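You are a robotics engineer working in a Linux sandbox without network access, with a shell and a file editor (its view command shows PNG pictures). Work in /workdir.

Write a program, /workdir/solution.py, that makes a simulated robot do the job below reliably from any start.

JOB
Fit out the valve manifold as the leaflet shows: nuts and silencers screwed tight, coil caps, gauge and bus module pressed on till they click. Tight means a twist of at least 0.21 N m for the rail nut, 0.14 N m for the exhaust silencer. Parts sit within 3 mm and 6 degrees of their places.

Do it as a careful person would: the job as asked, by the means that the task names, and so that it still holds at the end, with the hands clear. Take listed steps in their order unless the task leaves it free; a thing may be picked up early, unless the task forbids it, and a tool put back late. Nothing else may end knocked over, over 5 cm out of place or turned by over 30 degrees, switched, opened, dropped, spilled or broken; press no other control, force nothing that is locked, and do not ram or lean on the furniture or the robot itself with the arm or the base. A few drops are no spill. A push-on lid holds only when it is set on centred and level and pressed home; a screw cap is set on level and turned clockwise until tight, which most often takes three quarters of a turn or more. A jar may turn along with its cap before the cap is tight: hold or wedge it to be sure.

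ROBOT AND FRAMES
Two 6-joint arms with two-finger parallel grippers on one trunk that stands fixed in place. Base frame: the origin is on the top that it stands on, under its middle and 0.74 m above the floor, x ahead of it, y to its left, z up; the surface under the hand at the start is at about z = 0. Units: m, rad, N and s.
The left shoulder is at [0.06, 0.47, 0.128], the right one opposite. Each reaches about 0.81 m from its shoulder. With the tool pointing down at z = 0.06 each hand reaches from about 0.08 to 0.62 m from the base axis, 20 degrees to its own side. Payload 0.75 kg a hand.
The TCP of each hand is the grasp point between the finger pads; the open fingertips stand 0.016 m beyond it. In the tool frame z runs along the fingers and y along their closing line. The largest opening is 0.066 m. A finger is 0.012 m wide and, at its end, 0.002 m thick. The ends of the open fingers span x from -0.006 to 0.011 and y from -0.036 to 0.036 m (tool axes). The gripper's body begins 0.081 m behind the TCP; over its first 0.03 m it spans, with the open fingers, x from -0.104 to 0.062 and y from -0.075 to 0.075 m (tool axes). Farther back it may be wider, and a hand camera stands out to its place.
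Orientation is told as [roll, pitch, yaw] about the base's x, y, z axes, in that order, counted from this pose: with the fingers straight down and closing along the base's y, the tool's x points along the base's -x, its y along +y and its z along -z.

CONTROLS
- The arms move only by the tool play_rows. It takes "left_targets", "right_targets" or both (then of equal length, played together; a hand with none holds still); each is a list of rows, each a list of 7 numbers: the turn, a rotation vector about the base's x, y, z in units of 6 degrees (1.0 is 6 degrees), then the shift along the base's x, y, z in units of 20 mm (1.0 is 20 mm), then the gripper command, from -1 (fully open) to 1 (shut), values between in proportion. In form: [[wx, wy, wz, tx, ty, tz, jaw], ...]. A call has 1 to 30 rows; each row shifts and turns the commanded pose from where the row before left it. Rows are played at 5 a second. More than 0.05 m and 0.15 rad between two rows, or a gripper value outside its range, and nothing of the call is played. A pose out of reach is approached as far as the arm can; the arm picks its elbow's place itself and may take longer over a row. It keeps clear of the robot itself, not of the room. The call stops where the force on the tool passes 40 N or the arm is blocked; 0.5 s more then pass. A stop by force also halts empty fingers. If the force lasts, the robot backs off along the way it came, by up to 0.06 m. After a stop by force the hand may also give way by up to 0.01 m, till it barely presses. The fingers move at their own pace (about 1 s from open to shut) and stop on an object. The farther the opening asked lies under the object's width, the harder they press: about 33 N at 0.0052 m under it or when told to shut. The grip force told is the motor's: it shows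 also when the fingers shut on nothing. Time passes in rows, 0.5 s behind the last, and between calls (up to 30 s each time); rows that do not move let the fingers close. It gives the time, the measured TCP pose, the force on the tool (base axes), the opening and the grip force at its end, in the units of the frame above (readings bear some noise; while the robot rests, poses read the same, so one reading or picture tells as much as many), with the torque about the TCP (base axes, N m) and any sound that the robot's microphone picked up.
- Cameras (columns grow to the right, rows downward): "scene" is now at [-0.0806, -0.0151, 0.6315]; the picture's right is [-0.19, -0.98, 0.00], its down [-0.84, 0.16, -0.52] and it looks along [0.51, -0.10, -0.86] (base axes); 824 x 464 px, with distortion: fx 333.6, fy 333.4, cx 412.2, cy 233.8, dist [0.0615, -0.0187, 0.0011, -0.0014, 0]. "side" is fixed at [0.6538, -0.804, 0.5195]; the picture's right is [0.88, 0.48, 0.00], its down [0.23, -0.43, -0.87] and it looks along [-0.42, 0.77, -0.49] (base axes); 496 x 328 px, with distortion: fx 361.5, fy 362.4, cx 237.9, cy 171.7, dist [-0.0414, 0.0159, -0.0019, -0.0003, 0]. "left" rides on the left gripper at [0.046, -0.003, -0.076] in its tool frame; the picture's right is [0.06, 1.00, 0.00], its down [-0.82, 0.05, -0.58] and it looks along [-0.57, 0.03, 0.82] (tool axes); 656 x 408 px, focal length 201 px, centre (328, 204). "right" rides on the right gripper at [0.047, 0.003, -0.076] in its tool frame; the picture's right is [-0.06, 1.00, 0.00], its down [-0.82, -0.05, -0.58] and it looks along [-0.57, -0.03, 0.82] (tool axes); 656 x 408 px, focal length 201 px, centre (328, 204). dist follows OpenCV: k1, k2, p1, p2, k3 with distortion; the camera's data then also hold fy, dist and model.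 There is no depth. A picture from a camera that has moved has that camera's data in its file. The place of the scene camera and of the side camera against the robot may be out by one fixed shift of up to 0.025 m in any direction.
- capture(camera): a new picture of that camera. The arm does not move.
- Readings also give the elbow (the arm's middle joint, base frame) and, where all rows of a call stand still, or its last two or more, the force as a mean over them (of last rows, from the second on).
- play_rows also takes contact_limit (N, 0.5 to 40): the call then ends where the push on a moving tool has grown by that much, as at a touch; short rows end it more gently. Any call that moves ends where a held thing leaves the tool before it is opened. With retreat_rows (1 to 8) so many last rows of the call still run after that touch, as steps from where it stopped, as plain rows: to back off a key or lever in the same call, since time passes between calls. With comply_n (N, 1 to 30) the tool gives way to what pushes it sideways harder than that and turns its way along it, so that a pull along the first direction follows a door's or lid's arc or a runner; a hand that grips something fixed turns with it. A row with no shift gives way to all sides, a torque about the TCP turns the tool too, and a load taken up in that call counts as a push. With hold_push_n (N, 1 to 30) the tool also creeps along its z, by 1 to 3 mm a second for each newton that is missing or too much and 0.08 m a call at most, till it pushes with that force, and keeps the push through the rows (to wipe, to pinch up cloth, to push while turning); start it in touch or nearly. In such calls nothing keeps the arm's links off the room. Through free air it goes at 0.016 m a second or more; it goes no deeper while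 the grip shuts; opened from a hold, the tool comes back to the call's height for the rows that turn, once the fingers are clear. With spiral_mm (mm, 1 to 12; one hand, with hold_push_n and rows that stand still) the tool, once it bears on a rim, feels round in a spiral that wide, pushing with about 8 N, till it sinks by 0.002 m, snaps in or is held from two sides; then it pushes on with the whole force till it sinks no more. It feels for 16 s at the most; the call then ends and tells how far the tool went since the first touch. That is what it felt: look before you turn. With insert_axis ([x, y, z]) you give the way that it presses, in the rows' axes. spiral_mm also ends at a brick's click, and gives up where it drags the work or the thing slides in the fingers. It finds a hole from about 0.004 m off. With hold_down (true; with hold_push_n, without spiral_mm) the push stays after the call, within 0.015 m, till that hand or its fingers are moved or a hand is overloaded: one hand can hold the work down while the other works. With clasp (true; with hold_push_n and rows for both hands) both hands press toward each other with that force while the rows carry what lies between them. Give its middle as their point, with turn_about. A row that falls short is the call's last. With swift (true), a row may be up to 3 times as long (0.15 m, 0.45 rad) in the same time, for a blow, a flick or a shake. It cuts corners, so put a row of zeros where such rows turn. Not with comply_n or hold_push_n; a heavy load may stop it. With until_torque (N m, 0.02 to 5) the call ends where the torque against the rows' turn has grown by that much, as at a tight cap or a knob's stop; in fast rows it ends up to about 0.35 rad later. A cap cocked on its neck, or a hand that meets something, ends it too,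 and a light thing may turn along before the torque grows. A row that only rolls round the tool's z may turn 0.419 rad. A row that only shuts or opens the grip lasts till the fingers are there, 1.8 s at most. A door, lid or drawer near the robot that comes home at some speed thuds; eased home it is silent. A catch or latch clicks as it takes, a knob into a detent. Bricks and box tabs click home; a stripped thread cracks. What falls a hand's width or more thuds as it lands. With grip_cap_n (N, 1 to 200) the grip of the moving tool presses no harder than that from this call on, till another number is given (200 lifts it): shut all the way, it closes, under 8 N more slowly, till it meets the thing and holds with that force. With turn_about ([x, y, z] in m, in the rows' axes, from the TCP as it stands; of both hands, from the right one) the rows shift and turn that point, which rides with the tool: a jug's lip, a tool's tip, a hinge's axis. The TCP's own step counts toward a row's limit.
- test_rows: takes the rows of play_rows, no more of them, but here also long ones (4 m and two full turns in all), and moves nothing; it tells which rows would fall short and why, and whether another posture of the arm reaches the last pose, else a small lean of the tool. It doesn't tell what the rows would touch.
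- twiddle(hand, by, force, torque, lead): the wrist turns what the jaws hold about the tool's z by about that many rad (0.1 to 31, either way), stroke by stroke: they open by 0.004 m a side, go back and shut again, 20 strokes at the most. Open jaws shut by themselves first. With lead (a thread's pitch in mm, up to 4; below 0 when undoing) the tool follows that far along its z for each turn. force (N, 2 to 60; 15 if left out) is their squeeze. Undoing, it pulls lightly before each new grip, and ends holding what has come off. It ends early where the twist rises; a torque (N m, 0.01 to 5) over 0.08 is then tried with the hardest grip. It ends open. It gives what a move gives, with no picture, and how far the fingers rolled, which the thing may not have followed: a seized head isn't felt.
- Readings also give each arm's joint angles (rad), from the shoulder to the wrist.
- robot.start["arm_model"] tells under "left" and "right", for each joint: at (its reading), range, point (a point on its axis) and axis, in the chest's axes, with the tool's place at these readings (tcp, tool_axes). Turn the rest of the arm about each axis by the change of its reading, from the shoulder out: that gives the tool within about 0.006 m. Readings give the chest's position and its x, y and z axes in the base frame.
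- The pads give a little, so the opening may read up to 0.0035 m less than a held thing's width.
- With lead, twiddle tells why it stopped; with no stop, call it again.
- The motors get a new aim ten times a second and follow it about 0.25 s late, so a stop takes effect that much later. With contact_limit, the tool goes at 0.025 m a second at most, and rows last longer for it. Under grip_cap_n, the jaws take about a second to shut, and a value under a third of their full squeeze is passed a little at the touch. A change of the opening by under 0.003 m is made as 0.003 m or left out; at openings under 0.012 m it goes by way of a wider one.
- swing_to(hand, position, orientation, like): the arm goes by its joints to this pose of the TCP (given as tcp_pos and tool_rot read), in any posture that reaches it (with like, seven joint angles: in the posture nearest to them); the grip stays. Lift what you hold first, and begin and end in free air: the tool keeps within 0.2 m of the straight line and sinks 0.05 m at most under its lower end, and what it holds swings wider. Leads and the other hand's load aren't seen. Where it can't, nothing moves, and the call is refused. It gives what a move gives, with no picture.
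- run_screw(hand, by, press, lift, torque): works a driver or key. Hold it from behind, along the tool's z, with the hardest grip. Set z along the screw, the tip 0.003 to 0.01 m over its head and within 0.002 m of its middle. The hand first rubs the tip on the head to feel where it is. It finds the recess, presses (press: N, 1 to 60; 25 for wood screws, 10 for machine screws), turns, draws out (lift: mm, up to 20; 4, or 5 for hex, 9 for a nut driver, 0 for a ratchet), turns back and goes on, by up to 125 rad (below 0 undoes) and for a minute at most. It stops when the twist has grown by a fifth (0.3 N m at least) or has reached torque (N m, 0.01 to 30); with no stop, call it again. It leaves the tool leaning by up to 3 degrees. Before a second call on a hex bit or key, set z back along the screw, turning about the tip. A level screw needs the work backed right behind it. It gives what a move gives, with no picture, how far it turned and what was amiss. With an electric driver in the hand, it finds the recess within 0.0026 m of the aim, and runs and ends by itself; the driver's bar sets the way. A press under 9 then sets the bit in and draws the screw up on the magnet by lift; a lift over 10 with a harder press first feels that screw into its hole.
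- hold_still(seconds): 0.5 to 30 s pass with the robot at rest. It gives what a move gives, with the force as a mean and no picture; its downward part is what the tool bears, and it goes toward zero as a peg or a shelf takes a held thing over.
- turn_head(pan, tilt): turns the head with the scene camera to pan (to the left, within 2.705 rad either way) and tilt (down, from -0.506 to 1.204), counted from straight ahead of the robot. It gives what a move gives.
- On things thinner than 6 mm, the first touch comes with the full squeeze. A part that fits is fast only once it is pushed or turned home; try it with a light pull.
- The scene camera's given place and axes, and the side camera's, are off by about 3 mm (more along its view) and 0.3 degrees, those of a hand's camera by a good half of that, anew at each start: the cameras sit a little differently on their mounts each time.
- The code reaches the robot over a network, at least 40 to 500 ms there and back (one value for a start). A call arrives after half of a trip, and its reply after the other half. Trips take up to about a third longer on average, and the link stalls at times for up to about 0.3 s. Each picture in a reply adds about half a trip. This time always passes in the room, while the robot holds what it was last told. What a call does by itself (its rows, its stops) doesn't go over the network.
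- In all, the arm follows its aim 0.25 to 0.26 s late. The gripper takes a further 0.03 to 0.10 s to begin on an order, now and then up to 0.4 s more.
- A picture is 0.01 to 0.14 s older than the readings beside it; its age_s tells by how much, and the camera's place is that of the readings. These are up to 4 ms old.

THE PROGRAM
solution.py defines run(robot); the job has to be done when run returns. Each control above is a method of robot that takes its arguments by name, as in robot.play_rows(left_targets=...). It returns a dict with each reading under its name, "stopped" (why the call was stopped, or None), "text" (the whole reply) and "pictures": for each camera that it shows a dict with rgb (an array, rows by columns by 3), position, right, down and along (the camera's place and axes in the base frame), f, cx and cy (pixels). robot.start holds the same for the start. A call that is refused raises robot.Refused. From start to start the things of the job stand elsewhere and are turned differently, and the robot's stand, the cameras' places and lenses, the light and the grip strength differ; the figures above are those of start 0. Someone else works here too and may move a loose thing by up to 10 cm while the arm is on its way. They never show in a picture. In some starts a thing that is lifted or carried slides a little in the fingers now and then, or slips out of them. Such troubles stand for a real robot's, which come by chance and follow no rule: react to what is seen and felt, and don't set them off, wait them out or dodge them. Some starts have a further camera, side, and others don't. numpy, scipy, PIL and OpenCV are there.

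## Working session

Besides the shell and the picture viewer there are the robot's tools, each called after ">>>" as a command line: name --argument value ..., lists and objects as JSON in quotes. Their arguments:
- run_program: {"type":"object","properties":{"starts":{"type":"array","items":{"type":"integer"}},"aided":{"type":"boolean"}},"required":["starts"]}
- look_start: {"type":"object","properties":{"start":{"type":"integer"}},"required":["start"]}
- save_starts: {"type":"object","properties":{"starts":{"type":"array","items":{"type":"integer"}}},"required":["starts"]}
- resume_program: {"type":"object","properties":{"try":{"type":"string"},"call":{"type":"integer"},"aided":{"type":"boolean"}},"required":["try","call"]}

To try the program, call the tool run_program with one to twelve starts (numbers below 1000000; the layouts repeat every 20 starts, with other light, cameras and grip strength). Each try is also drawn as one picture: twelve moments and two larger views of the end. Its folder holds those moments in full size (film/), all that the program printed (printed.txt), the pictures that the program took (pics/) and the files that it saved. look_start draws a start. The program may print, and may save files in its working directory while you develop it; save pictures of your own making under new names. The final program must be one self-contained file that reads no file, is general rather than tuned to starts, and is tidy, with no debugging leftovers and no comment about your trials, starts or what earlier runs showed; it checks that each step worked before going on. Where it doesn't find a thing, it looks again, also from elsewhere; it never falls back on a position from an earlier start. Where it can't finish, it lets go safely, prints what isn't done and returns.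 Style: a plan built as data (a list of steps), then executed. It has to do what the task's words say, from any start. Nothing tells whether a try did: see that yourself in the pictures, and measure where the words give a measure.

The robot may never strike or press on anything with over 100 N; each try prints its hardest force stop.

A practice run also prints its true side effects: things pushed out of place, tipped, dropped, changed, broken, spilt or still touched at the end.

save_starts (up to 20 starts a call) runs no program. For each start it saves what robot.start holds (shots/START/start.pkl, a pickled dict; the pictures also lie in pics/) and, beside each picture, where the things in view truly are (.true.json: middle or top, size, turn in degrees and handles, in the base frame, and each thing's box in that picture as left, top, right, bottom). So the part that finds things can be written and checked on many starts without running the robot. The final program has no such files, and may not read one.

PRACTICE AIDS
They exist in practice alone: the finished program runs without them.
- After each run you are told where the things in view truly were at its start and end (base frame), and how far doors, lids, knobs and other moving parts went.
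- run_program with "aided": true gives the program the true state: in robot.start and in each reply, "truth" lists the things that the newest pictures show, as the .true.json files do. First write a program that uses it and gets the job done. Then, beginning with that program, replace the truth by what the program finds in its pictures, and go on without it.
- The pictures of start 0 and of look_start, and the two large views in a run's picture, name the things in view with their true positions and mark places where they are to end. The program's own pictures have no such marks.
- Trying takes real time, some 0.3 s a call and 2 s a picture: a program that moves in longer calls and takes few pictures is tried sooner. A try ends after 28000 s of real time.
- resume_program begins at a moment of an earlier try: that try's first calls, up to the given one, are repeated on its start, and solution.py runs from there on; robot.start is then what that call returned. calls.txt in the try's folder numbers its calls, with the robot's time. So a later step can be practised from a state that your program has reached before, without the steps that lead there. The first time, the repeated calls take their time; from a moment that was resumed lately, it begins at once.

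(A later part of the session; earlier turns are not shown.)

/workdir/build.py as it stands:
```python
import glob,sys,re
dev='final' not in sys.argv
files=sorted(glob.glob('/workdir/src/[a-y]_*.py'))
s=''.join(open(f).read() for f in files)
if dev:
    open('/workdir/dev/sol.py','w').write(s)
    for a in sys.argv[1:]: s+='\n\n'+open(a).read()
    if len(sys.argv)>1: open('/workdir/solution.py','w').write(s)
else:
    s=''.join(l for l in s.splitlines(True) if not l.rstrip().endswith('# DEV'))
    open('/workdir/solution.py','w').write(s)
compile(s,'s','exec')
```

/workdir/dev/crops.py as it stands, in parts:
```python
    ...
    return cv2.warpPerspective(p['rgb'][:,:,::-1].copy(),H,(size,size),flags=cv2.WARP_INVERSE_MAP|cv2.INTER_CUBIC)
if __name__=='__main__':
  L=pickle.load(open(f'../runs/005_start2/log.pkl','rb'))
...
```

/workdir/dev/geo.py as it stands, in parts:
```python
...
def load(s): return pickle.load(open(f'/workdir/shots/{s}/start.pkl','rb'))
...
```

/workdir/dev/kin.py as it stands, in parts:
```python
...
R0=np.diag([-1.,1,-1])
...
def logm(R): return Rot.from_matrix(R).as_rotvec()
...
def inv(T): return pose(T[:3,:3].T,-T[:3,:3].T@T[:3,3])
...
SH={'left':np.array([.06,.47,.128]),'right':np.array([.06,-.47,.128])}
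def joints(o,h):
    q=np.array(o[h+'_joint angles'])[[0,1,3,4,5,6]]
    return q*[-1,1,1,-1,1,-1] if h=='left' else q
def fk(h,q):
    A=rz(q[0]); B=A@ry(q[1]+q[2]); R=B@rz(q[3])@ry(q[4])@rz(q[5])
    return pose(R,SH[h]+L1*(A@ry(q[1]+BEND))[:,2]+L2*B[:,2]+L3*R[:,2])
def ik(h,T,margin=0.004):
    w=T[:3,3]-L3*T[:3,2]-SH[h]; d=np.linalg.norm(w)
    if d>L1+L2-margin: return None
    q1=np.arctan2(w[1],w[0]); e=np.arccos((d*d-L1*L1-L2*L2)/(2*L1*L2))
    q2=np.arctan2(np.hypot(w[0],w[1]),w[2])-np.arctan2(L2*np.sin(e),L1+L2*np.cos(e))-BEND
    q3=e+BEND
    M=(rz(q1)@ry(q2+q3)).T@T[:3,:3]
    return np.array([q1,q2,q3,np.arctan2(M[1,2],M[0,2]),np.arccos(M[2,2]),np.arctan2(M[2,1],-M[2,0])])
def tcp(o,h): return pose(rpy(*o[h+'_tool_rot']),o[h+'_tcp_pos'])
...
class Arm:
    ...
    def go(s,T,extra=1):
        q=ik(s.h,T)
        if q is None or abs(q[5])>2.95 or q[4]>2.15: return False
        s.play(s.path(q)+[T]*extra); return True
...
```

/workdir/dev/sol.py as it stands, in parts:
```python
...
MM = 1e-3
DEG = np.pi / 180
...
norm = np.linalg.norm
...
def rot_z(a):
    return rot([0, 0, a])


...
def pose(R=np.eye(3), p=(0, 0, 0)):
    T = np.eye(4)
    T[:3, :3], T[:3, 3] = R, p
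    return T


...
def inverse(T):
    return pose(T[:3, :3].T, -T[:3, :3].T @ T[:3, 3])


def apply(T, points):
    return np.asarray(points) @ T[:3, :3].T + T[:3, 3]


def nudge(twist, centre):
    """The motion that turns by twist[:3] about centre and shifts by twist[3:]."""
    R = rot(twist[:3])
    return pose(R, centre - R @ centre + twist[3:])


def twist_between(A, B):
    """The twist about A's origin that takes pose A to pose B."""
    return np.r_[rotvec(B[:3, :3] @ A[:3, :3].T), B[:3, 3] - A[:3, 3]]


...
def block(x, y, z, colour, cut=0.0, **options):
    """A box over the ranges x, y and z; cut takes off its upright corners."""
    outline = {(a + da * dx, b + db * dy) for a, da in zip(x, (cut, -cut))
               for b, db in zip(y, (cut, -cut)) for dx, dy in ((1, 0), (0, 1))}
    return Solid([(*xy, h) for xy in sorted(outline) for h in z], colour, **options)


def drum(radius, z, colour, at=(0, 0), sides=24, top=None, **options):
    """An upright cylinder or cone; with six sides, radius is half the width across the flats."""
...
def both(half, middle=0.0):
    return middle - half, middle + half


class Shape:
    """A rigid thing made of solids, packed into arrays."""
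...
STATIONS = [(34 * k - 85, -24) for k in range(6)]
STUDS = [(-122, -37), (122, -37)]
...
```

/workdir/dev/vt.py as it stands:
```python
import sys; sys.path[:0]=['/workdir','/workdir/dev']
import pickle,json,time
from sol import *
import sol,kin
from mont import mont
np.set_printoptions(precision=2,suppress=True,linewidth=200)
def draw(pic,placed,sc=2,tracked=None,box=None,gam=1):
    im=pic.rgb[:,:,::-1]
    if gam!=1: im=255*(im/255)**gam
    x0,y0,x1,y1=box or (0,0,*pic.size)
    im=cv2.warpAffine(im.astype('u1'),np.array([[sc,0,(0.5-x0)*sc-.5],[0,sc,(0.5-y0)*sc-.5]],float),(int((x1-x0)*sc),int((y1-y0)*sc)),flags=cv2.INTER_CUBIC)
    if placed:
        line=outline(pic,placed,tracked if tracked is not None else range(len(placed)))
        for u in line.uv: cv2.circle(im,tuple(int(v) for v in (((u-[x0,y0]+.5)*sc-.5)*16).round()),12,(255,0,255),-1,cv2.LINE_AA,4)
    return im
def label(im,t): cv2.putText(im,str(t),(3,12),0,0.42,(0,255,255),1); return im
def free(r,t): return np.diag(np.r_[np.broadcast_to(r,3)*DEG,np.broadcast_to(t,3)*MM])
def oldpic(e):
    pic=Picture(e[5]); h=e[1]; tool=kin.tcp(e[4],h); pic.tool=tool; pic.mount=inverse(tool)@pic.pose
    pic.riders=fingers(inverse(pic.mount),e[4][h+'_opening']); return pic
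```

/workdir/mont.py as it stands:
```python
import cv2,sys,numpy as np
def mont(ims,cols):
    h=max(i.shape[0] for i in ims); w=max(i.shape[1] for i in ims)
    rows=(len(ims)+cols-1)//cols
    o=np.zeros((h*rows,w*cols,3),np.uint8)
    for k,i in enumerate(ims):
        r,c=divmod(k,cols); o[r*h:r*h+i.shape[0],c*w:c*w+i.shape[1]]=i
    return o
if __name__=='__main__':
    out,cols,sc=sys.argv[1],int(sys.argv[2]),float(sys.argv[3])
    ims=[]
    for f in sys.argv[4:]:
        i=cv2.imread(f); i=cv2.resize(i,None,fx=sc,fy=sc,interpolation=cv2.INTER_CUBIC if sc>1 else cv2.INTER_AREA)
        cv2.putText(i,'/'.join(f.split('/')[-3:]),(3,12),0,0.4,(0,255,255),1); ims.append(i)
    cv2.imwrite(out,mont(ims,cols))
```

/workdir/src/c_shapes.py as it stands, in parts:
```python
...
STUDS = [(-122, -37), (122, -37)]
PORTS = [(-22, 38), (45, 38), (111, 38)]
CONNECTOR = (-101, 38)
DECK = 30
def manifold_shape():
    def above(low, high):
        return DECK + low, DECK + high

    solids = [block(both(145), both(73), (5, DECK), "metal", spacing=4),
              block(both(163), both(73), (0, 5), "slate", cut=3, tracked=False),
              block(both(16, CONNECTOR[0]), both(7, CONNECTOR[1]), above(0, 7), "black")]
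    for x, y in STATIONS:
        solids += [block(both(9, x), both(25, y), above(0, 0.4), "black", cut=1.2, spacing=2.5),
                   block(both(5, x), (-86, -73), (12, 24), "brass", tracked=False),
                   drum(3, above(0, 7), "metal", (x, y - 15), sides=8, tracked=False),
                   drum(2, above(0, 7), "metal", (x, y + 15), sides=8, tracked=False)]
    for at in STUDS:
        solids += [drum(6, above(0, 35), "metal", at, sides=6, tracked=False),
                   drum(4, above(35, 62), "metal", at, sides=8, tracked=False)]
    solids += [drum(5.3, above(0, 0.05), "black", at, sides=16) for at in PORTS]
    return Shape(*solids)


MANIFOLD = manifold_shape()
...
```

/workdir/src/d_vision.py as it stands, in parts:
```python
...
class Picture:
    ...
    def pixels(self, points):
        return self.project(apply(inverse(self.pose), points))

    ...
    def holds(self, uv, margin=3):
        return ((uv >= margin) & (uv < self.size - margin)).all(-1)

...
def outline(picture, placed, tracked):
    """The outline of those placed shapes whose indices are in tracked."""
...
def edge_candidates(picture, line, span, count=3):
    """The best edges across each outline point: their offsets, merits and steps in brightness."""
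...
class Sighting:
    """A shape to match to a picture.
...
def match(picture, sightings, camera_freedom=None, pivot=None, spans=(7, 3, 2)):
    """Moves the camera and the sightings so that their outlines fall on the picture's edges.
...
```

View /workdir/v/a.png

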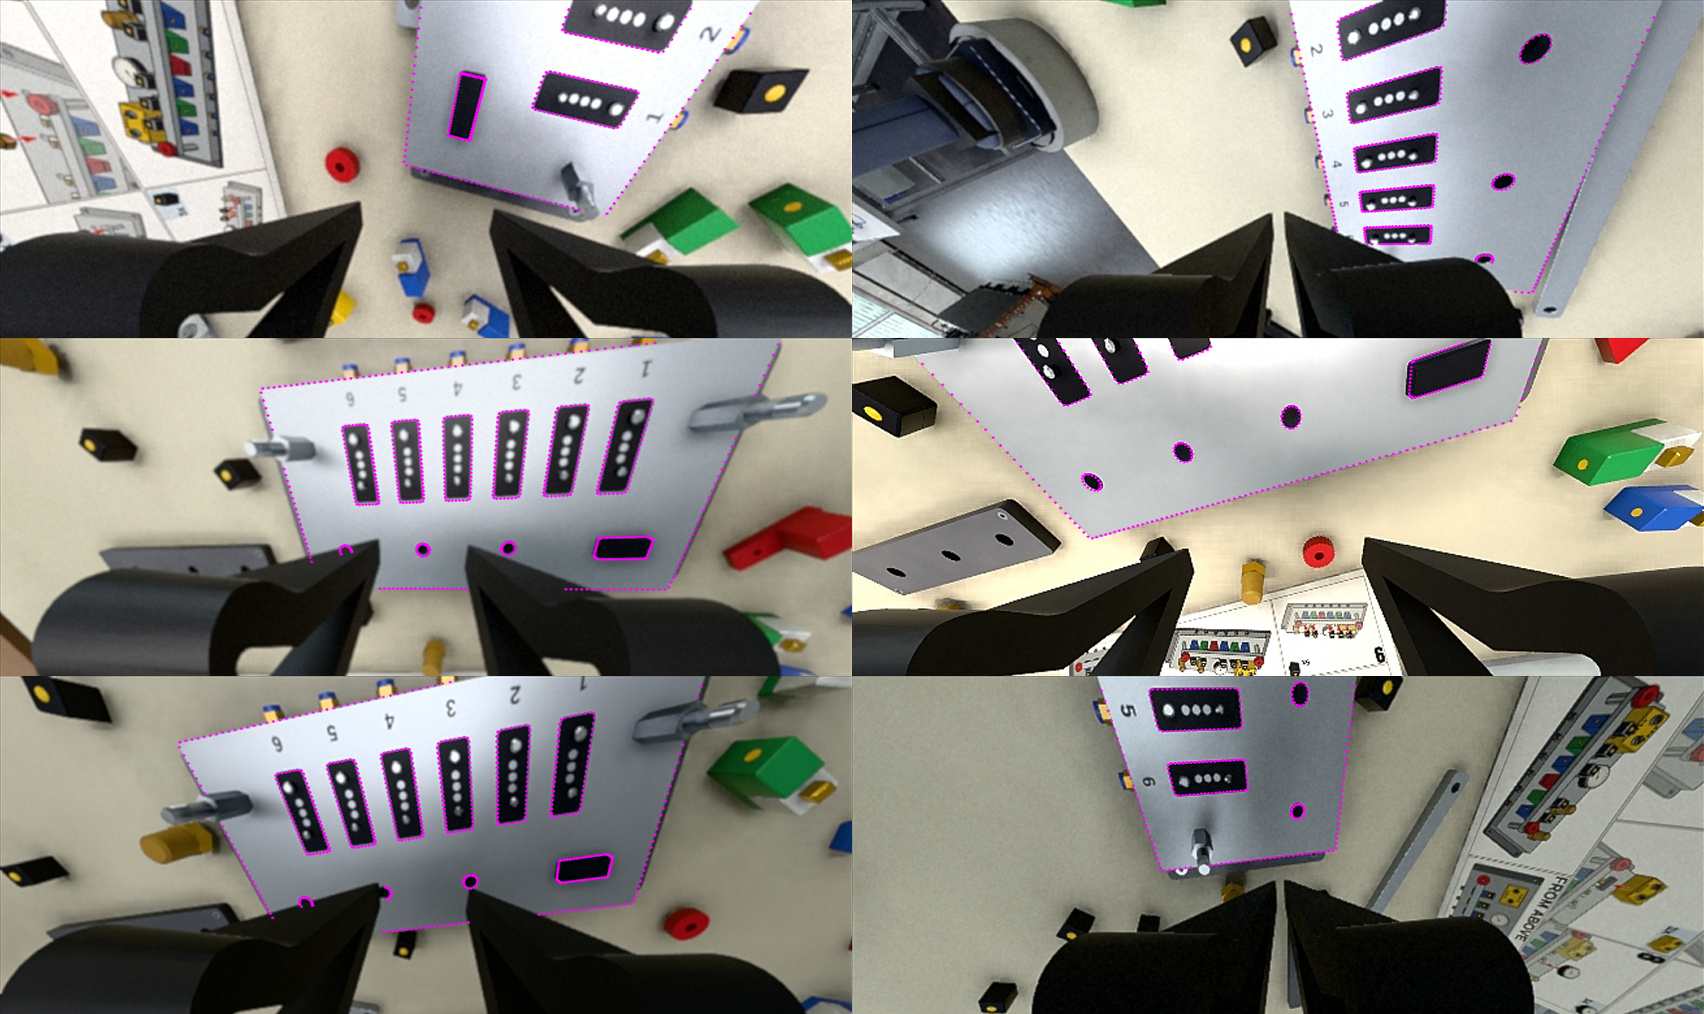

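```bash
cd /workdir/dev; cat > ba.py <<'E'
from vt import *
from scipy.spatial import cKDTree
def ba(make,P,views,fixed=(),iters=3,span=3,prior=2.0,fr=None,minsup=0.5):
    """views: list of [pic,T]; object free in 6 dof"""
    names=[k for k in P if k not in fixed]
    for it in range(iters):
        S=make(**P); D=[]
        for n in names:
            S2=make(**{**P,n:P[n]+0.01}); d,i=cKDTree(S2.edges[:,0]).query(S.edges[:,0])
            D.append(np.where((d<5e-5)[:,None],(S2.edges[i,0]-S.edges[:,0])/0.01,0))
        D=np.stack(D,-1); tree=cKDTree(S.edges[:,0])
        H=np.eye(len(names))/prior**2; g=np.zeros(len(names)); rs=[];used=0
        for v in views:
            pic,T=v[:2]; F=fr if fr is not None else free(5,10)
            sg=Sighting(S,T,F); match(pic,[sg],spans=(4,2)); v[1]=T=sg.pose
            if sg.support<minsup: continue
            used+=1
            line=outline(pic,[(S,T)],[0]); off,mer,con=edge_candidates(pic,line,span)
            b=(mer*np.exp(-0.5*(off/1.5)**2)).argmax(1); ar=np.arange(len(b)); off,mer,con=off[ar,b],mer[ar,b],con[ar,b]
            pts=apply(T,line.local); seen=apply(inverse(pic.pose),pts); ac=line.normal*pic.focal/seen[:,2:]
            pull=np.c_[ac,-(ac*seen[:,:2]).sum(1)/seen[:,2]]@pic.pose[:3,:3].T
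            A=np.c_[np.c_[np.cross(pts-apply(T,S.middle),pull),pull]@F,con*0.3]
            B=np.einsum('ij,ijk->ik',pull@T[:3,:3],D[tree.query(line.local)[1]])
            r=off-con*pic.bloom
            w=line.weight*mer/(mer+0.15)/(1+(r/0.6)**2)/0.5**2
            AA=A.T@(A*w[:,None])+np.eye(A.shape[1]);AB=A.T@(B*w[:,None]);K=np.linalg.solve(AA,AB)
            H+=B.T@(B*w[:,None])-AB.T@K; g+=B.T@(w*off)-K.T@(A.T@(w*off)); rs+=list(r[mer>0.3])
        d=np.linalg.solve(H,g)
        for n,x in zip(names,d): P[n]=P[n]+x
        print('it',it,'used',used,'mad %.3f'%np.median(np.abs(rs)),'max step %.2f'%np.abs(d).max())
    sd=np.sqrt(np.diag(np.linalg.inv(H)))
    print(', '.join(f'{n}={P[n]:.2f}({s:.2f})' for n,s in zip(names,sd)))
    return P
E
cat > t2.py <<'E'
from ba import *
out=pickle.load(open('t1.pkl','rb'));views=[]
for s,c in ((0,(0.345,-0.097)),(19,(0.244,-0.009)),(9,(0.334,0.109))):
    L=pickle.load(open(f'../runs/004_start{s}/log.pkl','rb'))
    M=pose(rot_z(-np.pi/2),[*c,0])
    for k,(e,r) in enumerate(zip([e for e in L if e[0]=='pic'],out[s])):
        if e[6]=='man' and r[2]>450 and r[1]>0.93 and (e[1]=='right' or k%2): pic=oldpic(e);pic.pose=r[0];views.append([pic,M])
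def make(x0,x1,y0,y1,gw,gl,gh,cx,cy,cw,cl,ch,p1,p2,p3,py,r1,r2,sx,sy,sr,sh,tr,th,fx,fy,fz):
    D=30
    so=[block((x0,x1),(y0,y1),(5,D),'metal',spacing=4),block(both(fx),both(fy,(y0+y1)/2),(0,fz),'slate',cut=3,spacing=4),block(both(cw,cx),both(cl,cy),(D,D+ch),'black')]
    for x,y in STATIONS:
        so+=[block(both(gw,x),both(gl,y),(D,D+gh),'black',cut=1.2,spacing=2.5),block(both(5,x),(-86,-73),(12,24),'brass',tracked=False),drum(3,(D,D+7),'metal',(x,y-15),sides=8,tracked=False),drum(2,(D,D+7),'metal',(x,y+15),sides=8,tracked=False)]
    for at in((-sx,sy),(sx,sy)): so+=[drum(sr,(D,D+sh),'slate',at,sides=12),drum(tr,(D+sh,D+th),'slate',at,sides=12)]
    so+=[drum(r,(D,D+.05),'black',(x,py),sides=16) for x,r in((p1,r1),(p2,r2),(p3,r2))]
    return Shape(*so)
P=dict(x0=-145,x1=145,y0=-73,y1=73,gw=9,gl=25,gh=.4,cx=-101,cy=38,cw=16,cl=7,ch=7,p1=-22,p2=45,p3=111,py=38,r1=5.3,r2=5.3,sx=122,sy=-37,sr=6.3,sh=35,tr=4,th=62,fx=163,fy=73,fz=5)
print(len(views));P=ba(make,P,views,iters=4,fixed=('gh',))
S=make(**P)
ims=[]
for pic,T in views:
    for at in STUDS:
        uv=pic.pixels(apply(T,np.array([[*at,30],[*at,95]])*MM))
        if pic.holds(uv,20).all() and uv[:,1].max()<160 and 60<norm(uv[0]-uv[1])<110 and len(ims)<6:
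            c=uv.mean(0).astype(int); ims.append(draw(pic,[(S,T)],4,box=(c[0]-65,c[1]-35,c[0]+65,c[1]+35)))
cv2.imwrite('../v/a.png',mont(ims,3))
E
time python3 t2.py
```

```text
68
it 0 used 68 mad 0.271 max step 1.76
it 1 used 68 mad 0.163 max step 0.52
it 2 used 68 mad 0.157 max step 1.62
it 3 used 68 mad 0.156 max step 1.59
x0=-144.90(0.02), x1=145.00(0.02), y0=-71.94(0.01), y1=73.82(0.02), gw=9.08(0.01), gl=24.56(0.01), cx=-100.09(0.03), cy=38.02(0.02), cw=16.77(0.03), cl=6.83(0.02), ch=7.46(0.06), p1=-22.00(0.02), p2=45.02(0.02), p3=110.06(0.03), py=37.94(0.02), r1=5.25(0.02), r2=5.23(0.01), sx=122.12(0.02), sy=-37.00(0.01), sr=6.46(0.01), sh=32.75(0.06), tr=3.78(0.01), th=60.60(0.08), fx=163.99(0.04), fy=73.52(0.04), fz=6.82(0.09)
real	0m15.894s
user	0m14.941s
sys	0m0.977s
```

View /workdir/v/a.png

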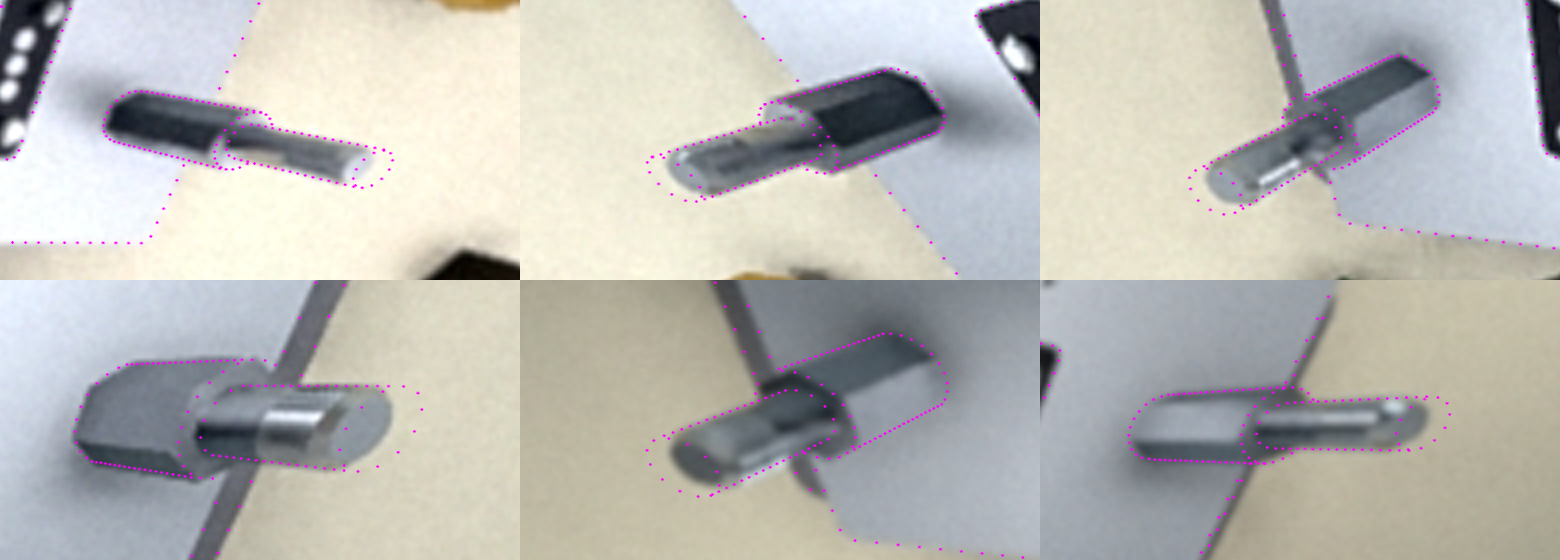

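```bash
cd /workdir; python3 - <<'E'
s=open('src/c_shapes.py').read()
s=s.replace("(111, 38)","(110, 38)").replace("(-101, 38)","(-100, 38)").replace("both(145), both(73), (5, DECK)","both(145), (-72, 74), (6, DECK)").replace("both(163), both(73), (0, 5)","both(164), (-72, 74), (0, 6)").replace("both(16, CONNECTOR[0]), both(7, CONNECTOR[1]), above(0, 7)","both(16.8, CONNECTOR[0]), both(6.8, CONNECTOR[1]), above(0, 7.5)").replace("both(9, x), both(25, y)","both(9.1, x), both(24.55, y)").replace("(-86, -73)","(-86, -72)").replace("above(0, 35)","above(0, 31.5)").replace("above(35, 62)","above(31.5, 58)").replace("drum(5.3,","drum(5.25,")
open('src/c_shapes.py','w').write(s)
E
python3 build.py; cd dev; cat > t3.py <<'E'
from vt import *
out=pickle.load(open('t1.pkl','rb'));data={}
for s,c in ((0,(0.345,-0.097)),(19,(0.244,-0.009)),(9,(0.334,0.109))):
    L=pickle.load(open(f'../runs/004_start{s}/log.pkl','rb'))
    M=pose(rot_z(-np.pi/2),[*c,0]);D=[]
    for k,(e,r) in enumerate(zip([e for e in L if e[0]=='pic'],out[s])):
        pic=oldpic(e);pic.pose=r[0];sg=Sighting(MANIFOLD,M)
        cov=match(pic,[sg],free(10,30),pivot=pic.tool[:3,3],spans=(4,2,2))
        D.append(dict(h=e[1],tag=e[6],read=pic.tool,true=pic.pose@inverse(pic.mount),cov=cov,q=kin.ik(e[1],pic.tool,0),cmd=e[2],sup=sg.support,bloom=pic.bloom))
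    data[s]=D
pickle.dump(data,open('t3.pkl','wb'))
U=np.array([DEG]*3+[MM]*3)
for d in data[19][38:62]: print(d['h'],d['tag'],d['q'],twist_between(d['read'],d['true'])/U,np.sqrt(np.diag(d['cov']))/U,'%.2f'%d['bloom'])
E
python3 t3.py; cat > t4.py <<'E'
from vt import *
from scipy.optimize import least_squares
data=pickle.load(open('t3.pkl','rb'));U=np.array([DEG]*3+[MM]*3)
def model(x,h,q,mode):
    T0=kin.fk(h,q); a=np.sin(q[1]+kin.BEND);b=np.sin(q[1]+q[2]);c=T0[:3,2]@rot_z(q[0])[:,0]
    dq=x[:6].copy()
    dq[1]+=x[18]*a+x[19]*b; dq[2]+=x[20]*b; dq[4]+=x[21]*c
    return nudge(x[6:12],kin.SH[h])@kin.fk(h,q+dq)@nudge(x[12:18],np.zeros(3))
for s,D0 in data.items():
  for h in ('left','right'):
    D=[d for d in D0 if d['h']==h and np.sqrt(np.diag(d['cov']))[3:].max()<0.6e-3]
    sd=np.r_[[.05]*6,[.02]*3,[.015]*3,[.05]*3,[.005]*3,[.02]*4]
    def res(x): return np.array([twist_between(model(x*sd,h,d['q'],0),d['true'])/U for d in D])
    r=least_squares(lambda x:np.r_[(res(x)/[.3,.3,.3,1,1,1]).ravel(),x],np.zeros(len(sd)))
    x=r.x*sd;print(s,h,len(D),'rms',res(r.x).std(0),'\n   q',x[:6]/DEG,'base',x[6:12]/U,'tool',x[12:18]/U,'sag',x[18:]/DEG)
E
python3 t4.py
```

```text
right man [ 1.23  0.46  1.09 -0.3   1.55  1.05] [-0.32 -2.3  -2.53  8.07 -7.31  3.07] [0.09 0.23 0.04 0.65 0.33 0.13] 0.08
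right man [ 0.97  0.22  1.61 -0.11  1.5   2.8 ] [-2.18 -2.94 -1.76  8.48 -8.99  4.7 ] [0.41 0.28 0.07 0.51 0.8  0.66] 0.18
right man [ 1.24  0.41  1.3   0.02  1.71 -1.98] [-1.67 -2.8  -2.01  8.19 -9.29  1.71] [0.05 0.13 0.03 0.28 0.11 0.12] 0.20
right man [1.13 0.6  0.83 0.02 1.86 1.41] [-1.75 -2.4  -2.81  7.92 -8.32  0.94] [0.06 0.15 0.02 0.42 0.17 0.1 ] 0.08
right man [ 1.09  0.2   1.71  0.16  0.85 -2.19] [-1.41 -0.47 -1.44  5.17 -8.95 -0.62] [0.05 0.11 0.02 0.21 0.12 0.08] 0.11
right man [ 1.09  0.15  1.62  0.03  1.27 -0.22] [-1.63 -1.37 -1.99  7.95 -8.12  1.17] [0.1  0.19 0.04 0.49 0.22 0.15] 0.00
right hys [ 1.08  0.15  1.6   0.03  1.28 -0.22] [-1.59 -1.35 -2.04  8.16 -8.13  1.15] [0.1  0.19 0.04 0.51 0.24 0.16] -0.01
right hys [ 1.09  0.13  1.62  0.02  1.27 -0.21] [-1.63 -1.32 -2.04  7.99 -7.88  1.23] [0.09 0.19 0.04 0.52 0.23 0.15] -0.00
right hys [ 1.09  0.15  1.6   0.02  1.28 -0.21] [-1.62 -1.43 -2.06  7.85 -7.88  1.1 ] [0.1  0.19 0.04 0.5  0.24 0.16] -0.04
right hys [ 1.08  0.12  1.62  0.03  1.27 -0.22] [-1.76 -1.28 -2.07  8.15 -7.73  1.3 ] [0.1  0.2  0.04 0.55 0.25 0.16] -0.00
right man [ 1.16  0.62  0.86 -0.07  1.64  1.11] [-1.15 -2.06 -2.73  7.87 -8.2   1.3 ] [0.05 0.12 0.03 0.31 0.13 0.09] 0.11
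right man [ 1.19  0.47  1.17  0.17  1.55 -0.22] [-1.96 -1.93 -2.22  7.35 -8.05 -0.52] [0.07 0.14 0.04 0.33 0.17 0.13] 0.13
right man [ 1.19  0.58  1.03 -0.2   1.47  1.37] [-0.76 -2.09 -2.46  8.25 -7.52  2.37] [0.05 0.12 0.02 0.23 0.13 0.08] 0.18
right man [ 1.24  0.41  1.34 -0.11  1.52  1.52] [-1.04 -2.29 -2.1  10.06 -7.96  2.  ] [0.04 0.07 0.02 0.13 0.08 0.07] 0.19
right man [1.11 0.52 1.   0.2  1.57 1.25] [-1.96 -1.33 -2.44  8.39 -8.58 -0.92] [0.06 0.14 0.03 0.4  0.18 0.09] -0.00
right man [ 1.19  0.79  0.56  0.03  1.88 -0.2 ] [-1.6  -2.19 -3.    6.55 -7.9   0.69] [0.1  0.16 0.04 0.41 0.24 0.11] 0.13
right hys [ 1.19  0.84  0.54  0.03  1.89 -0.2 ] [-1.64 -2.33 -2.92  6.55 -8.19  0.46] [0.09 0.14 0.03 0.31 0.19 0.1 ] 0.14
right hys [ 1.2   0.79  0.57  0.02  1.87 -0.2 ] [-1.62 -2.21 -2.98  6.27 -7.93  0.66] [0.1  0.17 0.04 0.43 0.23 0.11] 0.11
right hys [ 1.19  0.78  0.59  0.02  1.86 -0.2 ] [-1.6  -2.2  -2.98  6.55 -7.85  0.96] [0.1  0.16 0.04 0.41 0.24 0.11] 0.14
right man [ 1.14  0.59  1.03 -0.23  1.45  1.16] [-0.74 -2.18 -2.45  8.02 -7.41  2.81] [0.06 0.34 0.03 0.64 0.17 0.17] 0.37
right man [ 1.09  0.31  1.34  0.02  1.7  -0.67] [-2.02 -2.39 -2.21  7.76 -8.18  1.91] [0.07 0.16 0.04 0.45 0.17 0.21] -0.08
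right man [0.94 0.33 1.35 0.15 1.56 0.84] [-2.42 -1.54 -2.17  8.4  -9.12  0.49] [0.04 0.09 0.03 0.24 0.1  0.19] 0.11
right man [ 1.22  0.47  1.14 -0.17  1.74  1.43] [-1.03 -2.52 -2.4   9.67 -7.99  2.59] [0.05 0.11 0.02 0.28 0.14 0.09] 0.15
right man [ 1.04  0.47  1.09 -0.    1.75  2.32] [-1.87 -2.18 -2.43  8.95 -9.85  1.46] [0.19 0.18 0.07 0.48 0.5  0.33] 0.07
0 left 29 rms [0.08 0.11 0.03 0.26 0.2  0.19] 
   q [ 0.2   0.05 -0.23 -0.89 -1.38 -1.04] base [ 0.07 -0.03  0.03  1.46  4.41  2.67] tool [-0.18  0.1  -1.04 -0.31 -0.22 -1.29] sag [-0.04  0.12  0.06 -0.04]
0 right 33 rms [0.07 0.12 0.04 0.34 0.21 0.15] 
   q [-1.31 -1.18 -0.34  4.58  0.77  1.2 ] base [ 0.01  0.54 -0.21  7.56 -0.19  0.71] tool [ 0.02  0.03  1.2   2.59 -0.01 -1.11] sag [-0.01  0.42  0.2  -0.05]
19 left 31 rms [0.09 0.09 0.11 0.3  0.23 0.24] 
   q [ 1.71  0.06 -0.4  -6.05 -1.24 -0.63] base [-0.13  0.23  0.27 -2.27 -3.29  3.87] tool [ 0.02  0.06 -0.63 -0.17  1.13 -0.99] sag [-0.12  0.07 -0.28  0.11]
19 right 35 rms [0.05 0.1  0.03 0.25 0.15 0.16] 
   q [ 0.56  0.33 -0.36 -2.28  0.47  1.57] base [-0.21 -0.01  0.09  5.72 -7.91  3.87] tool [-0.06  0.08  1.57 -0.8   0.58  0.18] sag [-0.18  0.16 -0.01  0.04]
9 left 35 rms [0.14 0.12 0.08 0.9  5.51 0.41] 
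   q [ 0.45  0.74 -0.42 -0.29  1.16  1.1 ] base [ 0.08  0.91  0.07 -5.97  9.2   1.34] tool [ 0.05  0.05  1.1  -0.35  0.99 -0.13] sag [-0.25 -0.79 -0.23 -0.81]
9 right 34 rms [0.07 0.1  0.04 0.2  0.19 0.25] 
   q [ 0.09 -0.11  0.35 -0.77  0.98 -1.29] base [-0.39 -0.31  0.02 -1.05 10.56  1.64] tool [ 0.17  0.04 -1.29 -0.58 -0.85 -1.62] sag [ 0.2  -0.11  0.01 -0.13]
```

```bash
cd /workdir/dev; cat > t5.py <<'E'
from vt import *
from scipy.optimize import least_squares
data=pickle.load(open('t3.pkl','rb'));U=np.array([DEG]*3+[MM]*3)
def model(x,h,q):
    T0=kin.fk(h,q); a=np.sin(q[1]+kin.BEND);b=np.sin(q[1]+q[2]);c=T0[:3,2]@rot_z(q[0])[:,0]
    dq=x[:6].copy()
    dq[1]+=x[18]*a+x[19]*b; dq[2]+=x[20]*b; dq[4]+=x[21]*c
    return nudge(x[6:12],kin.SH[h])@kin.fk(h,q+dq)@nudge(x[12:18],np.array([.046,0,-.076]))
for name,base in (('nobase',[1e-6]*6),('base',[.005]*3+[.003]*3)):
 print(name)
 for s,D0 in data.items():
    c={0:(0.345,-0.097),19:(0.244,-0.009),9:(0.334,0.109)}[s]
    D=[d for d in D0 if np.sqrt(np.diag(d['cov']))[3:].max()<0.6e-3 and d['sup']>0.9]
    sd1=np.r_[[.05]*6,base,[.002]*3,[.0012]*3,[.01]*4];sd=np.r_[sd1,sd1,1e-6,1e-6,.05,.02,.02,.005]
    def res(x):
        x=x*sd;N=nudge(x[44:],np.array([*c,0]))
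        return np.array([twist_between(model(x[:22] if d['h']=='left' else x[22:44],d['h'],d['q']),N@d['true'])/U for d in D])
    W=np.array([np.linalg.cholesky(np.linalg.inv(d['cov']/np.outer(U,U)+np.diag([.03]*3+[.1]*3)**2)).T for d in D])
    r=least_squares(lambda x:np.r_[np.einsum('nij,nj->ni',W,res(x)).ravel(),x],np.zeros(len(sd)),loss='soft_l1',f_scale=2)
    x=r.x*sd;e=np.sqrt(np.diag(np.linalg.inv(r.jac.T@r.jac)))*sd
    print(s,len(D),'cost %.0f rms'%r.cost,res(r.x).std(0),'man',x[44:]/U,e[44:]/U)
    for y in (x[:22],x[22:44]): print('   q',y[:6]/DEG,'base',y[6:12]/U,'tool',y[12:18]/U,'sag',y[18:]/DEG)
E
python3 t5.py
```

```text
nobase
0 62 cost 336 rms [0.08 0.16 0.06 0.45 0.24 0.26] man [-0.   -0.   -0.52 -5.09 -2.98  1.27] [0.   0.   0.03 0.22 0.14 0.28]
   q [ 0.04 -0.81  2.4  -0.83 -1.24 -1.75] base [-0.  0. -0. -0.  0. -0.] tool [-0.14  0.09  0.   -0.2  -0.38 -1.69] sag [ 0.22  0.06 -1.94 -0.  ]
   q [-2.09 -1.01 -0.2   4.85  0.8   2.32] base [ 0.  0. -0.  0. -0.  0.] tool [ 0.04  0.08  0.    2.36 -0.02 -1.2 ] sag [ 0.08  0.13  0.33 -0.15]
19 66 cost 298 rms [0.1  0.13 0.1  0.4  0.31 0.19] man [ 0.   -0.   -0.45 -2.57  4.28  0.72] [0.   0.   0.02 0.21 0.13 0.31]
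   q [ 1.56 -0.81  0.62 -6.22 -1.08 -1.24] base [-0.  0.  0.  0.  0. -0.] tool [ 0.06  0.05 -0.01 -0.26  1.33 -3.16] sag [ 0.25  0.11 -0.86 -0.19]
   q [ 0.16 -0.81  0.33 -2.33  0.78  3.09] base [-0. -0. -0. -0. -0.  0.] tool [-0.06  0.08  0.   -0.97  0.53 -1.19] sag [ 0.19  0.73 -0.46 -0.14]
9 67 cost 317 rms [0.1  0.16 0.05 0.41 0.23 0.34] man [  0.     0.     0.06   1.11 -10.57  -2.48] [0.   0.   0.02 0.2  0.14 0.26]
   q [ 0.28  0.09 -0.08 -0.88  0.91  1.97] base [-0.  0. -0.  0.  0. -0.] tool [ 0.06  0.08 -0.    0.16  1.13  1.51] sag [-0.16 -0.17  0.3  -0.08]
   q [ 0.2   0.53  0.39 -1.11  1.03 -2.55] base [-0. -0. -0. -0. -0.  0.] tool [ 0.11  0.01  0.   -0.51 -0.79 -1.12] sag [-0.13 -0.21 -0.11 -0.11]
base
0 62 cost 160 rms [0.07 0.13 0.04 0.35 0.2  0.19] man [-0.   -0.   -0.42 -5.58 -3.6  -1.82] [0.   0.   0.25 2.17 2.64 1.99]
   q [-0.12  0.25  0.15 -0.91 -1.43 -2.01] base [ 0.14  0.01 -0.   -0.22  2.31  0.69] tool [-0.15  0.1  -0.   -0.41 -0.39 -1.53] sag [-0.01 -0.28 -0.17 -0.04]
   q [-1.79 -0.89  0.12  4.58  0.67  2.51] base [ 0.29  0.36 -0.02  0.35 -2.21 -0.04] tool [ 0.05  0.07  0.    2.44  0.01 -0.33] sag [ 0.04  0.37 -0.11  0.05]
19 66 cost 213 rms [0.07 0.11 0.08 0.31 0.2  0.18] man [ 0.   -0.   -0.48 -1.83  3.78 -2.74] [0.   0.   0.26 2.12 2.42 2.01]
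   q [ 1.45  0.33  0.32 -6.1  -1.33 -1.27] base [-0.5   0.    0.01  0.28  1.91  0.7 ] tool [ 0.04  0.07 -0.01 -0.31  1.27 -1.84] sag [-0.09  0.18 -0.87  0.  ]
   q [ 0.1  -0.14 -0.17 -2.27  0.51  3.07] base [-0.18 -0.01  0.   -0.24 -2.    0.26] tool [-0.04  0.07  0.   -0.88  0.61 -0.13] sag [-0.1   0.49 -0.12  0.02]
9 67 cost 197 rms [0.09 0.11 0.04 0.3  0.24 0.25] man [ 0.    0.    0.05  0.74 -9.53 -2.51] [0.   0.   0.26 2.16 2.45 2.01]
   q [ 0.27 -0.34  0.14 -0.75  0.99  1.95] base [ 0.24  0.48  0.   -0.11  0.39 -0.15] tool [ 0.08  0.03 -0.01  0.32  1.22  1.65] sag [ 0.01 -0.38  0.12 -0.02]
   q [ 0.16  0.85  0.37 -0.67  0.94 -2.57] base [-0.11 -0.56  0.    0.09 -0.18  1.04] tool [ 0.14  0.03  0.   -0.52 -0.7  -1.24] sag [ 0.02 -0.28 -0.24 -0.12]
```

```bash
cd /workdir
cd dev; python3 -c "
from kin import *
L=pickle.load(open(f'../runs/005_start2/log.pkl','rb'))
e=L[133][4];print([k for k in e if not k.startswith(('left_','right_'))]);print(e['text'][-650:-280])
"; cd ..; cat dev/kin.py - > solution.py <<'E'
def run(robot):
    A={h:Arm(robot,h) for h in ('left','right')}
    rng=np.random.default_rng(0)
    sig=np.array([4,14,10,5,5,6])*1e-3
    D=[]
    for r,z in ((0.53,0.12),(0.35,0.12)):
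        q={}
        for h,a in A.items():
            a.go(pose(R0,[0.35,SH[h][1],0.25]));a.go(pose(R0,[0.06+r,SH[h][1],z]));q[h]=ik(h,a.T)
        q0={h:q[h].copy() for h in A}
        for k in range(100):
            if k<20: d=np.array([1,3,-2,1,1,1])*1e-3*(k if k<20 else 0);n,ex=1,0
            elif k<24: n,ex=1,0
            else: d=0.6*d+sig*rng.normal(size=6)*rng.choice([0.4,1,1.5]);n,ex=[(1,0),(1,2),(4,0),(4,2)][k%4]
            rows={}
            for h,a in A.items():
                rows[h+'_targets']=[]
                for i in range(1,n+ex+1):
                    T=fk(h,q[h]+(q0[h]+d-q[h])*min(i/n,1))
                    rows[h+'_targets'].append([float(x) for x in (*logm(T[:3,:3]@a.T[:3,:3].T)/np.radians(6),*(T[:3,3]-a.T[:3,3])/0.02,-1)]); a.T=T
                q[h]=q0[h]+d
            o=robot.play_rows(**rows)
            for h in A: D.append((h,r,k,n,ex,q[h].copy(),ik(h,tcp(o,h),0),joints(o,h),o[h+'_contact_force'],o[h+'_ft_torque'],o['clock']))
    pickle.dump(D,open('steps.pkl','wb'))
    if robot.start['pictures']['scene']['f']==333.6:
      o=robot.test_rows(right_targets=[[0,0,0,-5,0,0,-1],[0,0,0,-6,0,-4,-1],[0,0,0,-3,0,0,-1],[0,0,0,40,0,0,-1]]);print(o)
      o=robot.test_rows(right_targets=[[0,0,0,-5,0,0,-1]]);print(o)
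E
```

```text
['stopped', 'text', 'clock', 'right hand out of reach, approached as far as the arm can', "right joints allow a turn about the tool's z of", 'chest position', 'chest axes', 'head pan, tilt', 'hardest press of base, trunk or arm so far', 'stops so far', 'truth']

right_contact_force: [7.5, 1.1, -1.6]
right_ft_torque: [0.05, -0.27, -0.04]
right_opening: 0.0661
right_finger_force: 0.1
right_joint angles: [0.213, -0.571, 0.0, 2.594, 0.202, 1.225, 0.284]
right_elbow: [-0.05, -0.494, 0.4128]
right hand out of reach, approached as far as the arm can: row 1 (row 1: the arm would meet the robot's body; short by 0.002 m and 0.14 rad)
```

>>> run_program --starts '[0,21,23]'

```text
start 0: the program ran to its end; ended at 280 s after 210 calls; force stops 0; side effects: none; picture: runs/006_start0/film.png
truly, at the start (base frame, m): blue valve middle [0.396, 0.154, 0.019], turned -156.0 degrees; green valve middle [0.152, 0.025, 0.019], turned 63.0 degrees; blue valve middle [0.129, 0.17, 0.019], turned -66.0 degrees; blanking plate middle [0.159, 0.34, 0.017], turned -28.0 degrees; green valve middle [0.217, 0.048, 0.019], turned -21.0 degrees; blue valve middle [0.304, 0.197, 0.019], turned -111.0 degrees; clamp rail middle [0.43, -0.164, 0.006], turned -87.0 degrees; coil cap middle [0.246, -0.396, 0.013], turned -30.0 degrees; coil cap middle [0.113, -0.357, 0.013], turned -103.0 degrees; coil cap middle [0.226, -0.224, 0.013], turned 50.0 degrees; coil cap middle [0.233, -0.034, 0.013], turned -165.0 degrees; coil cap middle [0.206, -0.398, 0.013], turned -24.0 degrees; rail nut middle [0.374, 0.228, 0.008], turned 166.0 degrees; rail nut middle [0.472, 0.067, 0.008], turned -10.0 degrees; exhaust silencer middle [0.342, -0.323, 0.024], turned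 -80.0 degrees; exhaust silencer middle [0.292, -0.507, 0.024], turned -31.0 degrees
truly, at the end (base frame, m): blue valve middle [0.396, 0.154, 0.019], turned -156.0 degrees; green valve middle [0.152, 0.025, 0.019], turned 63.0 degrees; blue valve middle [0.129, 0.17, 0.019], turned -66.0 degrees; blanking plate middle [0.159, 0.34, 0.017], turned -28.0 degrees; green valve middle [0.217, 0.048, 0.019], turned -21.0 degrees; blue valve middle [0.304, 0.197, 0.019], turned -111.0 degrees; clamp rail middle [0.43, -0.164, 0.006], turned -87.0 degrees; coil cap middle [0.246, -0.396, 0.013], turned -30.0 degrees; coil cap middle [0.113, -0.357, 0.013], turned -103.0 degrees; coil cap middle [0.226, -0.224, 0.013], turned 50.0 degrees; coil cap middle [0.233, -0.034, 0.013], turned -165.0 degrees; coil cap middle [0.206, -0.398, 0.013], turned -24.0 degrees; rail nut middle [0.374, 0.228, 0.008], turned 166.0 degrees; rail nut middle [0.472, 0.067, 0.008], turned -10.0 degrees; exhaust silencer middle [0.342, -0.323, 0.024], turned -80.0 degrees; exhaust silencer middle [0.292, -0.507, 0.024], turned -31.0 degrees
{'stopped': None, 'text': "right hand would fall short: row 3, 4 (row 3: the arm would meet the robot's body; short by 0.058 m and 0.0 rad; no clear posture reaches the last pose from here)", 'right hand would fall short': "row 3, 4 (row 3: the arm would meet the robot's body; short by 0.058 m and 0.0 rad; no clear posture reaches the last pose from here)", 'pictures': {}}
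{'stopped': None, 'text': 'every row is in reach', 'every row is in reach': '', 'pictures': {}}

start 21: the program ran to its end; ended at 340 s after 208 calls; force stops 0; side effects: none; picture: runs/006_start21/film.png
truly, at the start (base frame, m): blue valve middle [0.167, 0.024, 0.019], turned 86.0 degrees; green valve middle [0.293, 0.204, 0.019], turned -66.0 degrees; blue valve middle [0.17, 0.113, 0.019], turned 71.0 degrees; blanking plate middle [0.381, 0.373, 0.017], turned -33.0 degrees; green valve middle [0.438, 0.242, 0.019], turned -129.0 degrees; blue valve middle [0.257, 0.385, 0.019], turned -11.0 degrees; clamp rail middle [0.439, 0.01, 0.006], turned -90.0 degrees; coil cap middle [0.222, -0.277, 0.013], turned -168.0 degrees; coil cap middle [0.511, -0.106, 0.013], turned 15.0 degrees; coil cap middle [0.392, -0.179, 0.013], turned -168.0 degrees; coil cap middle [0.343, -0.364, 0.013], turned 95.0 degrees; coil cap middle [0.244, -0.217, 0.013], turned -163.0 degrees; rail nut middle [0.496, 0.014, 0.008], turned 37.0 degrees; rail nut middle [0.643, 0.254, 0.008], turned -145.0 degrees; exhaust silencer middle [0.205, -0.099, 0.024], turned -158.0 degrees; exhaust silencer middle [0.223, -0.348, 0.024], turned -26.0 degrees
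truly, at the end (base frame, m): blue valve middle [0.167, 0.024, 0.019], turned 86.0 degrees; green valve middle [0.293, 0.204, 0.019], turned -66.0 degrees; blue valve middle [0.17, 0.113, 0.019], turned 71.0 degrees; blanking plate middle [0.381, 0.373, 0.017], turned -33.0 degrees; green valve middle [0.438, 0.242, 0.019], turned -129.0 degrees; blue valve middle [0.257, 0.385, 0.019], turned -11.0 degrees; clamp rail middle [0.439, 0.01, 0.006], turned -90.0 degrees; coil cap middle [0.222, -0.277, 0.013], turned -168.0 degrees; coil cap middle [0.511, -0.106, 0.013], turned 15.0 degrees; coil cap middle [0.392, -0.179, 0.013], turned -168.0 degrees; coil cap middle [0.343, -0.364, 0.013], turned 95.0 degrees; coil cap middle [0.244, -0.217, 0.013], turned -163.0 degrees; rail nut middle [0.496, 0.014, 0.008], turned 37.0 degrees; rail nut middle [0.643, 0.254, 0.008], turned -145.0 degrees; exhaust silencer middle [0.205, -0.099, 0.024], turned -158.0 degrees; exhaust silencer middle [0.223, -0.348, 0.024], turned -26.0 degrees

start 23: the program ran to its end; ended at 275 s after 208 calls; force stops 0; side effects: none; picture: runs/006_start23/film.png
truly, at the start (base frame, m): blue valve middle [0.13, -0.028, 0.019], turned -140.0 degrees; green valve middle [0.47, 0.143, 0.019], turned 168.0 degrees; blue valve middle [0.31, 0.238, 0.019], turned 15.0 degrees; blanking plate middle [0.423, 0.36, 0.017], turned -79.0 degrees; green valve middle [0.251, 0.245, 0.019], turned 174.0 degrees; blue valve middle [0.416, 0.234, 0.019], turned 92.0 degrees; clamp rail middle [0.419, 0.054, 0.006], turned -93.0 degrees; coil cap middle [0.455, -0.212, 0.013], turned -100.0 degrees; coil cap middle [0.185, -0.108, 0.013], turned -1.0 degrees; coil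 cap middle [0.262, -0.29, 0.013], turned 60.0 degrees; coil cap middle [0.039, -0.301, 0.013], turned 127.0 degrees; coil cap middle [0.376, -0.062, 0.013], turned -123.0 degrees; rail nut middle [0.132, 0.113, 0.008], turned -173.0 degrees; rail nut middle [0.052, 0.143, 0.008], turned 33.0 degrees; exhaust silencer middle [0.122, -0.212, 0.024], turned -50.0 degrees; exhaust silencer middle [0.213, -0.328, 0.024], turned 140.0 degrees
truly, at the end (base frame, m): blue valve middle [0.13, -0.028, 0.019], turned -140.0 degrees; green valve middle [0.47, 0.143, 0.019], turned 168.0 degrees; blue valve middle [0.31, 0.238, 0.019], turned 15.0 degrees; blanking plate middle [0.423, 0.36, 0.017], turned -79.0 degrees; green valve middle [0.251, 0.245, 0.019], turned 174.0 degrees; blue valve middle [0.416, 0.234, 0.019], turned 92.0 degrees; clamp rail middle [0.419, 0.054, 0.006], turned -93.0 degrees; coil cap middle [0.455, -0.212, 0.013], turned -100.0 degrees; coil cap middle [0.185, -0.108, 0.013], turned -1.0 degrees; coil cap middle [0.262, -0.29, 0.013], turned 60.0 degrees; coil cap middle [0.039, -0.301, 0.013], turned 127.0 degrees; coil cap middle [0.376, -0.062, 0.013], turned -123.0 degrees; rail nut middle [0.132, 0.113, 0.008], turned -173.0 degrees; rail nut middle [0.052, 0.143, 0.008], turned 33.0 degrees; exhaust silencer middle [0.122, -0.212, 0.024], turned -50.0 degrees; exhaust silencer middle [0.213, -0.328, 0.024], turned 140.0 degrees
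```

```bash
cd /workdir/dev; cat > t6.py <<'E'
from vt import *
def plot(series,w=270,h=200,rng=None,txt=''):
    im=np.full((h,w,3),255,'u1')
    X=np.concatenate([s[0] for s in series]);Y=np.concatenate([s[1] for s in series])
    x0,x1,y0,y1=rng or (X.min(),X.max(),Y.min(),Y.max())
    for x,y,c in series:
        for a,b in zip(x,y): cv2.circle(im,(int(5+(a-x0)/(x1-x0)*(w-10)),int(h-5-(b-y0)/(y1-y0)*(h-20))),2,c,-1)
    cv2.putText(im,txt+' x%.0f..%.0f y%.0f..%.0f'%(x0,x1,y0,y1),(2,11),0,0.38,(0,0,0),1);im[-1]=0;im[:,-1]=0
    return im
if __name__=='__main__':
  ims=[]
  for s,h,r in ((0,'left',.53),(0,'right',.35),(21,'left',.53),(21,'right',.53),(23,'right',.53)):
    D=[d for d in pickle.load(open(f'../runs/006_start{s}/steps.pkl','rb')) if d[0]==h and d[1]==r]
    c=np.array([d[5] for d in D])*1e3;q=np.array([d[6] for d in D])*1e3;k=np.arange(1,100)
    for j in range(6):
        x=c[1:,j]-q[:-1,j];y=q[1:,j]-q[:-1,j]
        ims.append(plot([(x[m],y[m],col) for m,col in((k<24,(0,0,0)),((k>=24)&(k%4<2),(0,0,255)),((k>=24)&(k%4>=2),(255,0,0)))],txt=f'{s}{h[0]} q{j+1}'))
    print(s,h,(np.array([d[7] for d in D])*1e3-q).std(0), (q[19:24]-c[19:24])[[0,-1]].ravel())
  cv2.imwrite('../v/a.png',mont(ims,6))
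E
python3 t6.py
```

```text
0 left [0.66 1.03 1.64 0.64 1.32 0.83] [  1.5   -1.17  -9.51  -7.9   21.44   3.56   1.67  -0.13 -11.05  -7.89  21.94   3.74]
0 right [0.69 0.72 0.92 0.81 0.95 1.14] [ -2.75 -11.17   3.78   0.89  15.11  -7.17  -1.94  -8.29   0.34   0.86  13.68  -7.37]
21 left [0.64 1.08 1.67 0.75 1.37 0.81] [  6.39  -6.63   3.48 -15.88   9.08   6.35   7.71  -5.77   5.63 -16.89   7.1    5.68]
21 right [0.66 0.98 1.58 0.63 1.22 1.01] [ -7.28  -5.25   1.71   7.47  14.29  -9.27  -7.45  -0.69  -6.54   9.35  16.02 -11.38]
23 right [0.68 0.91 1.66 0.68 1.36 0.78] [ -9.67 -12.57  10.34   4.32   8.07 -11.8   -9.12 -10.91   9.71   4.35   8.02 -11.25]
```

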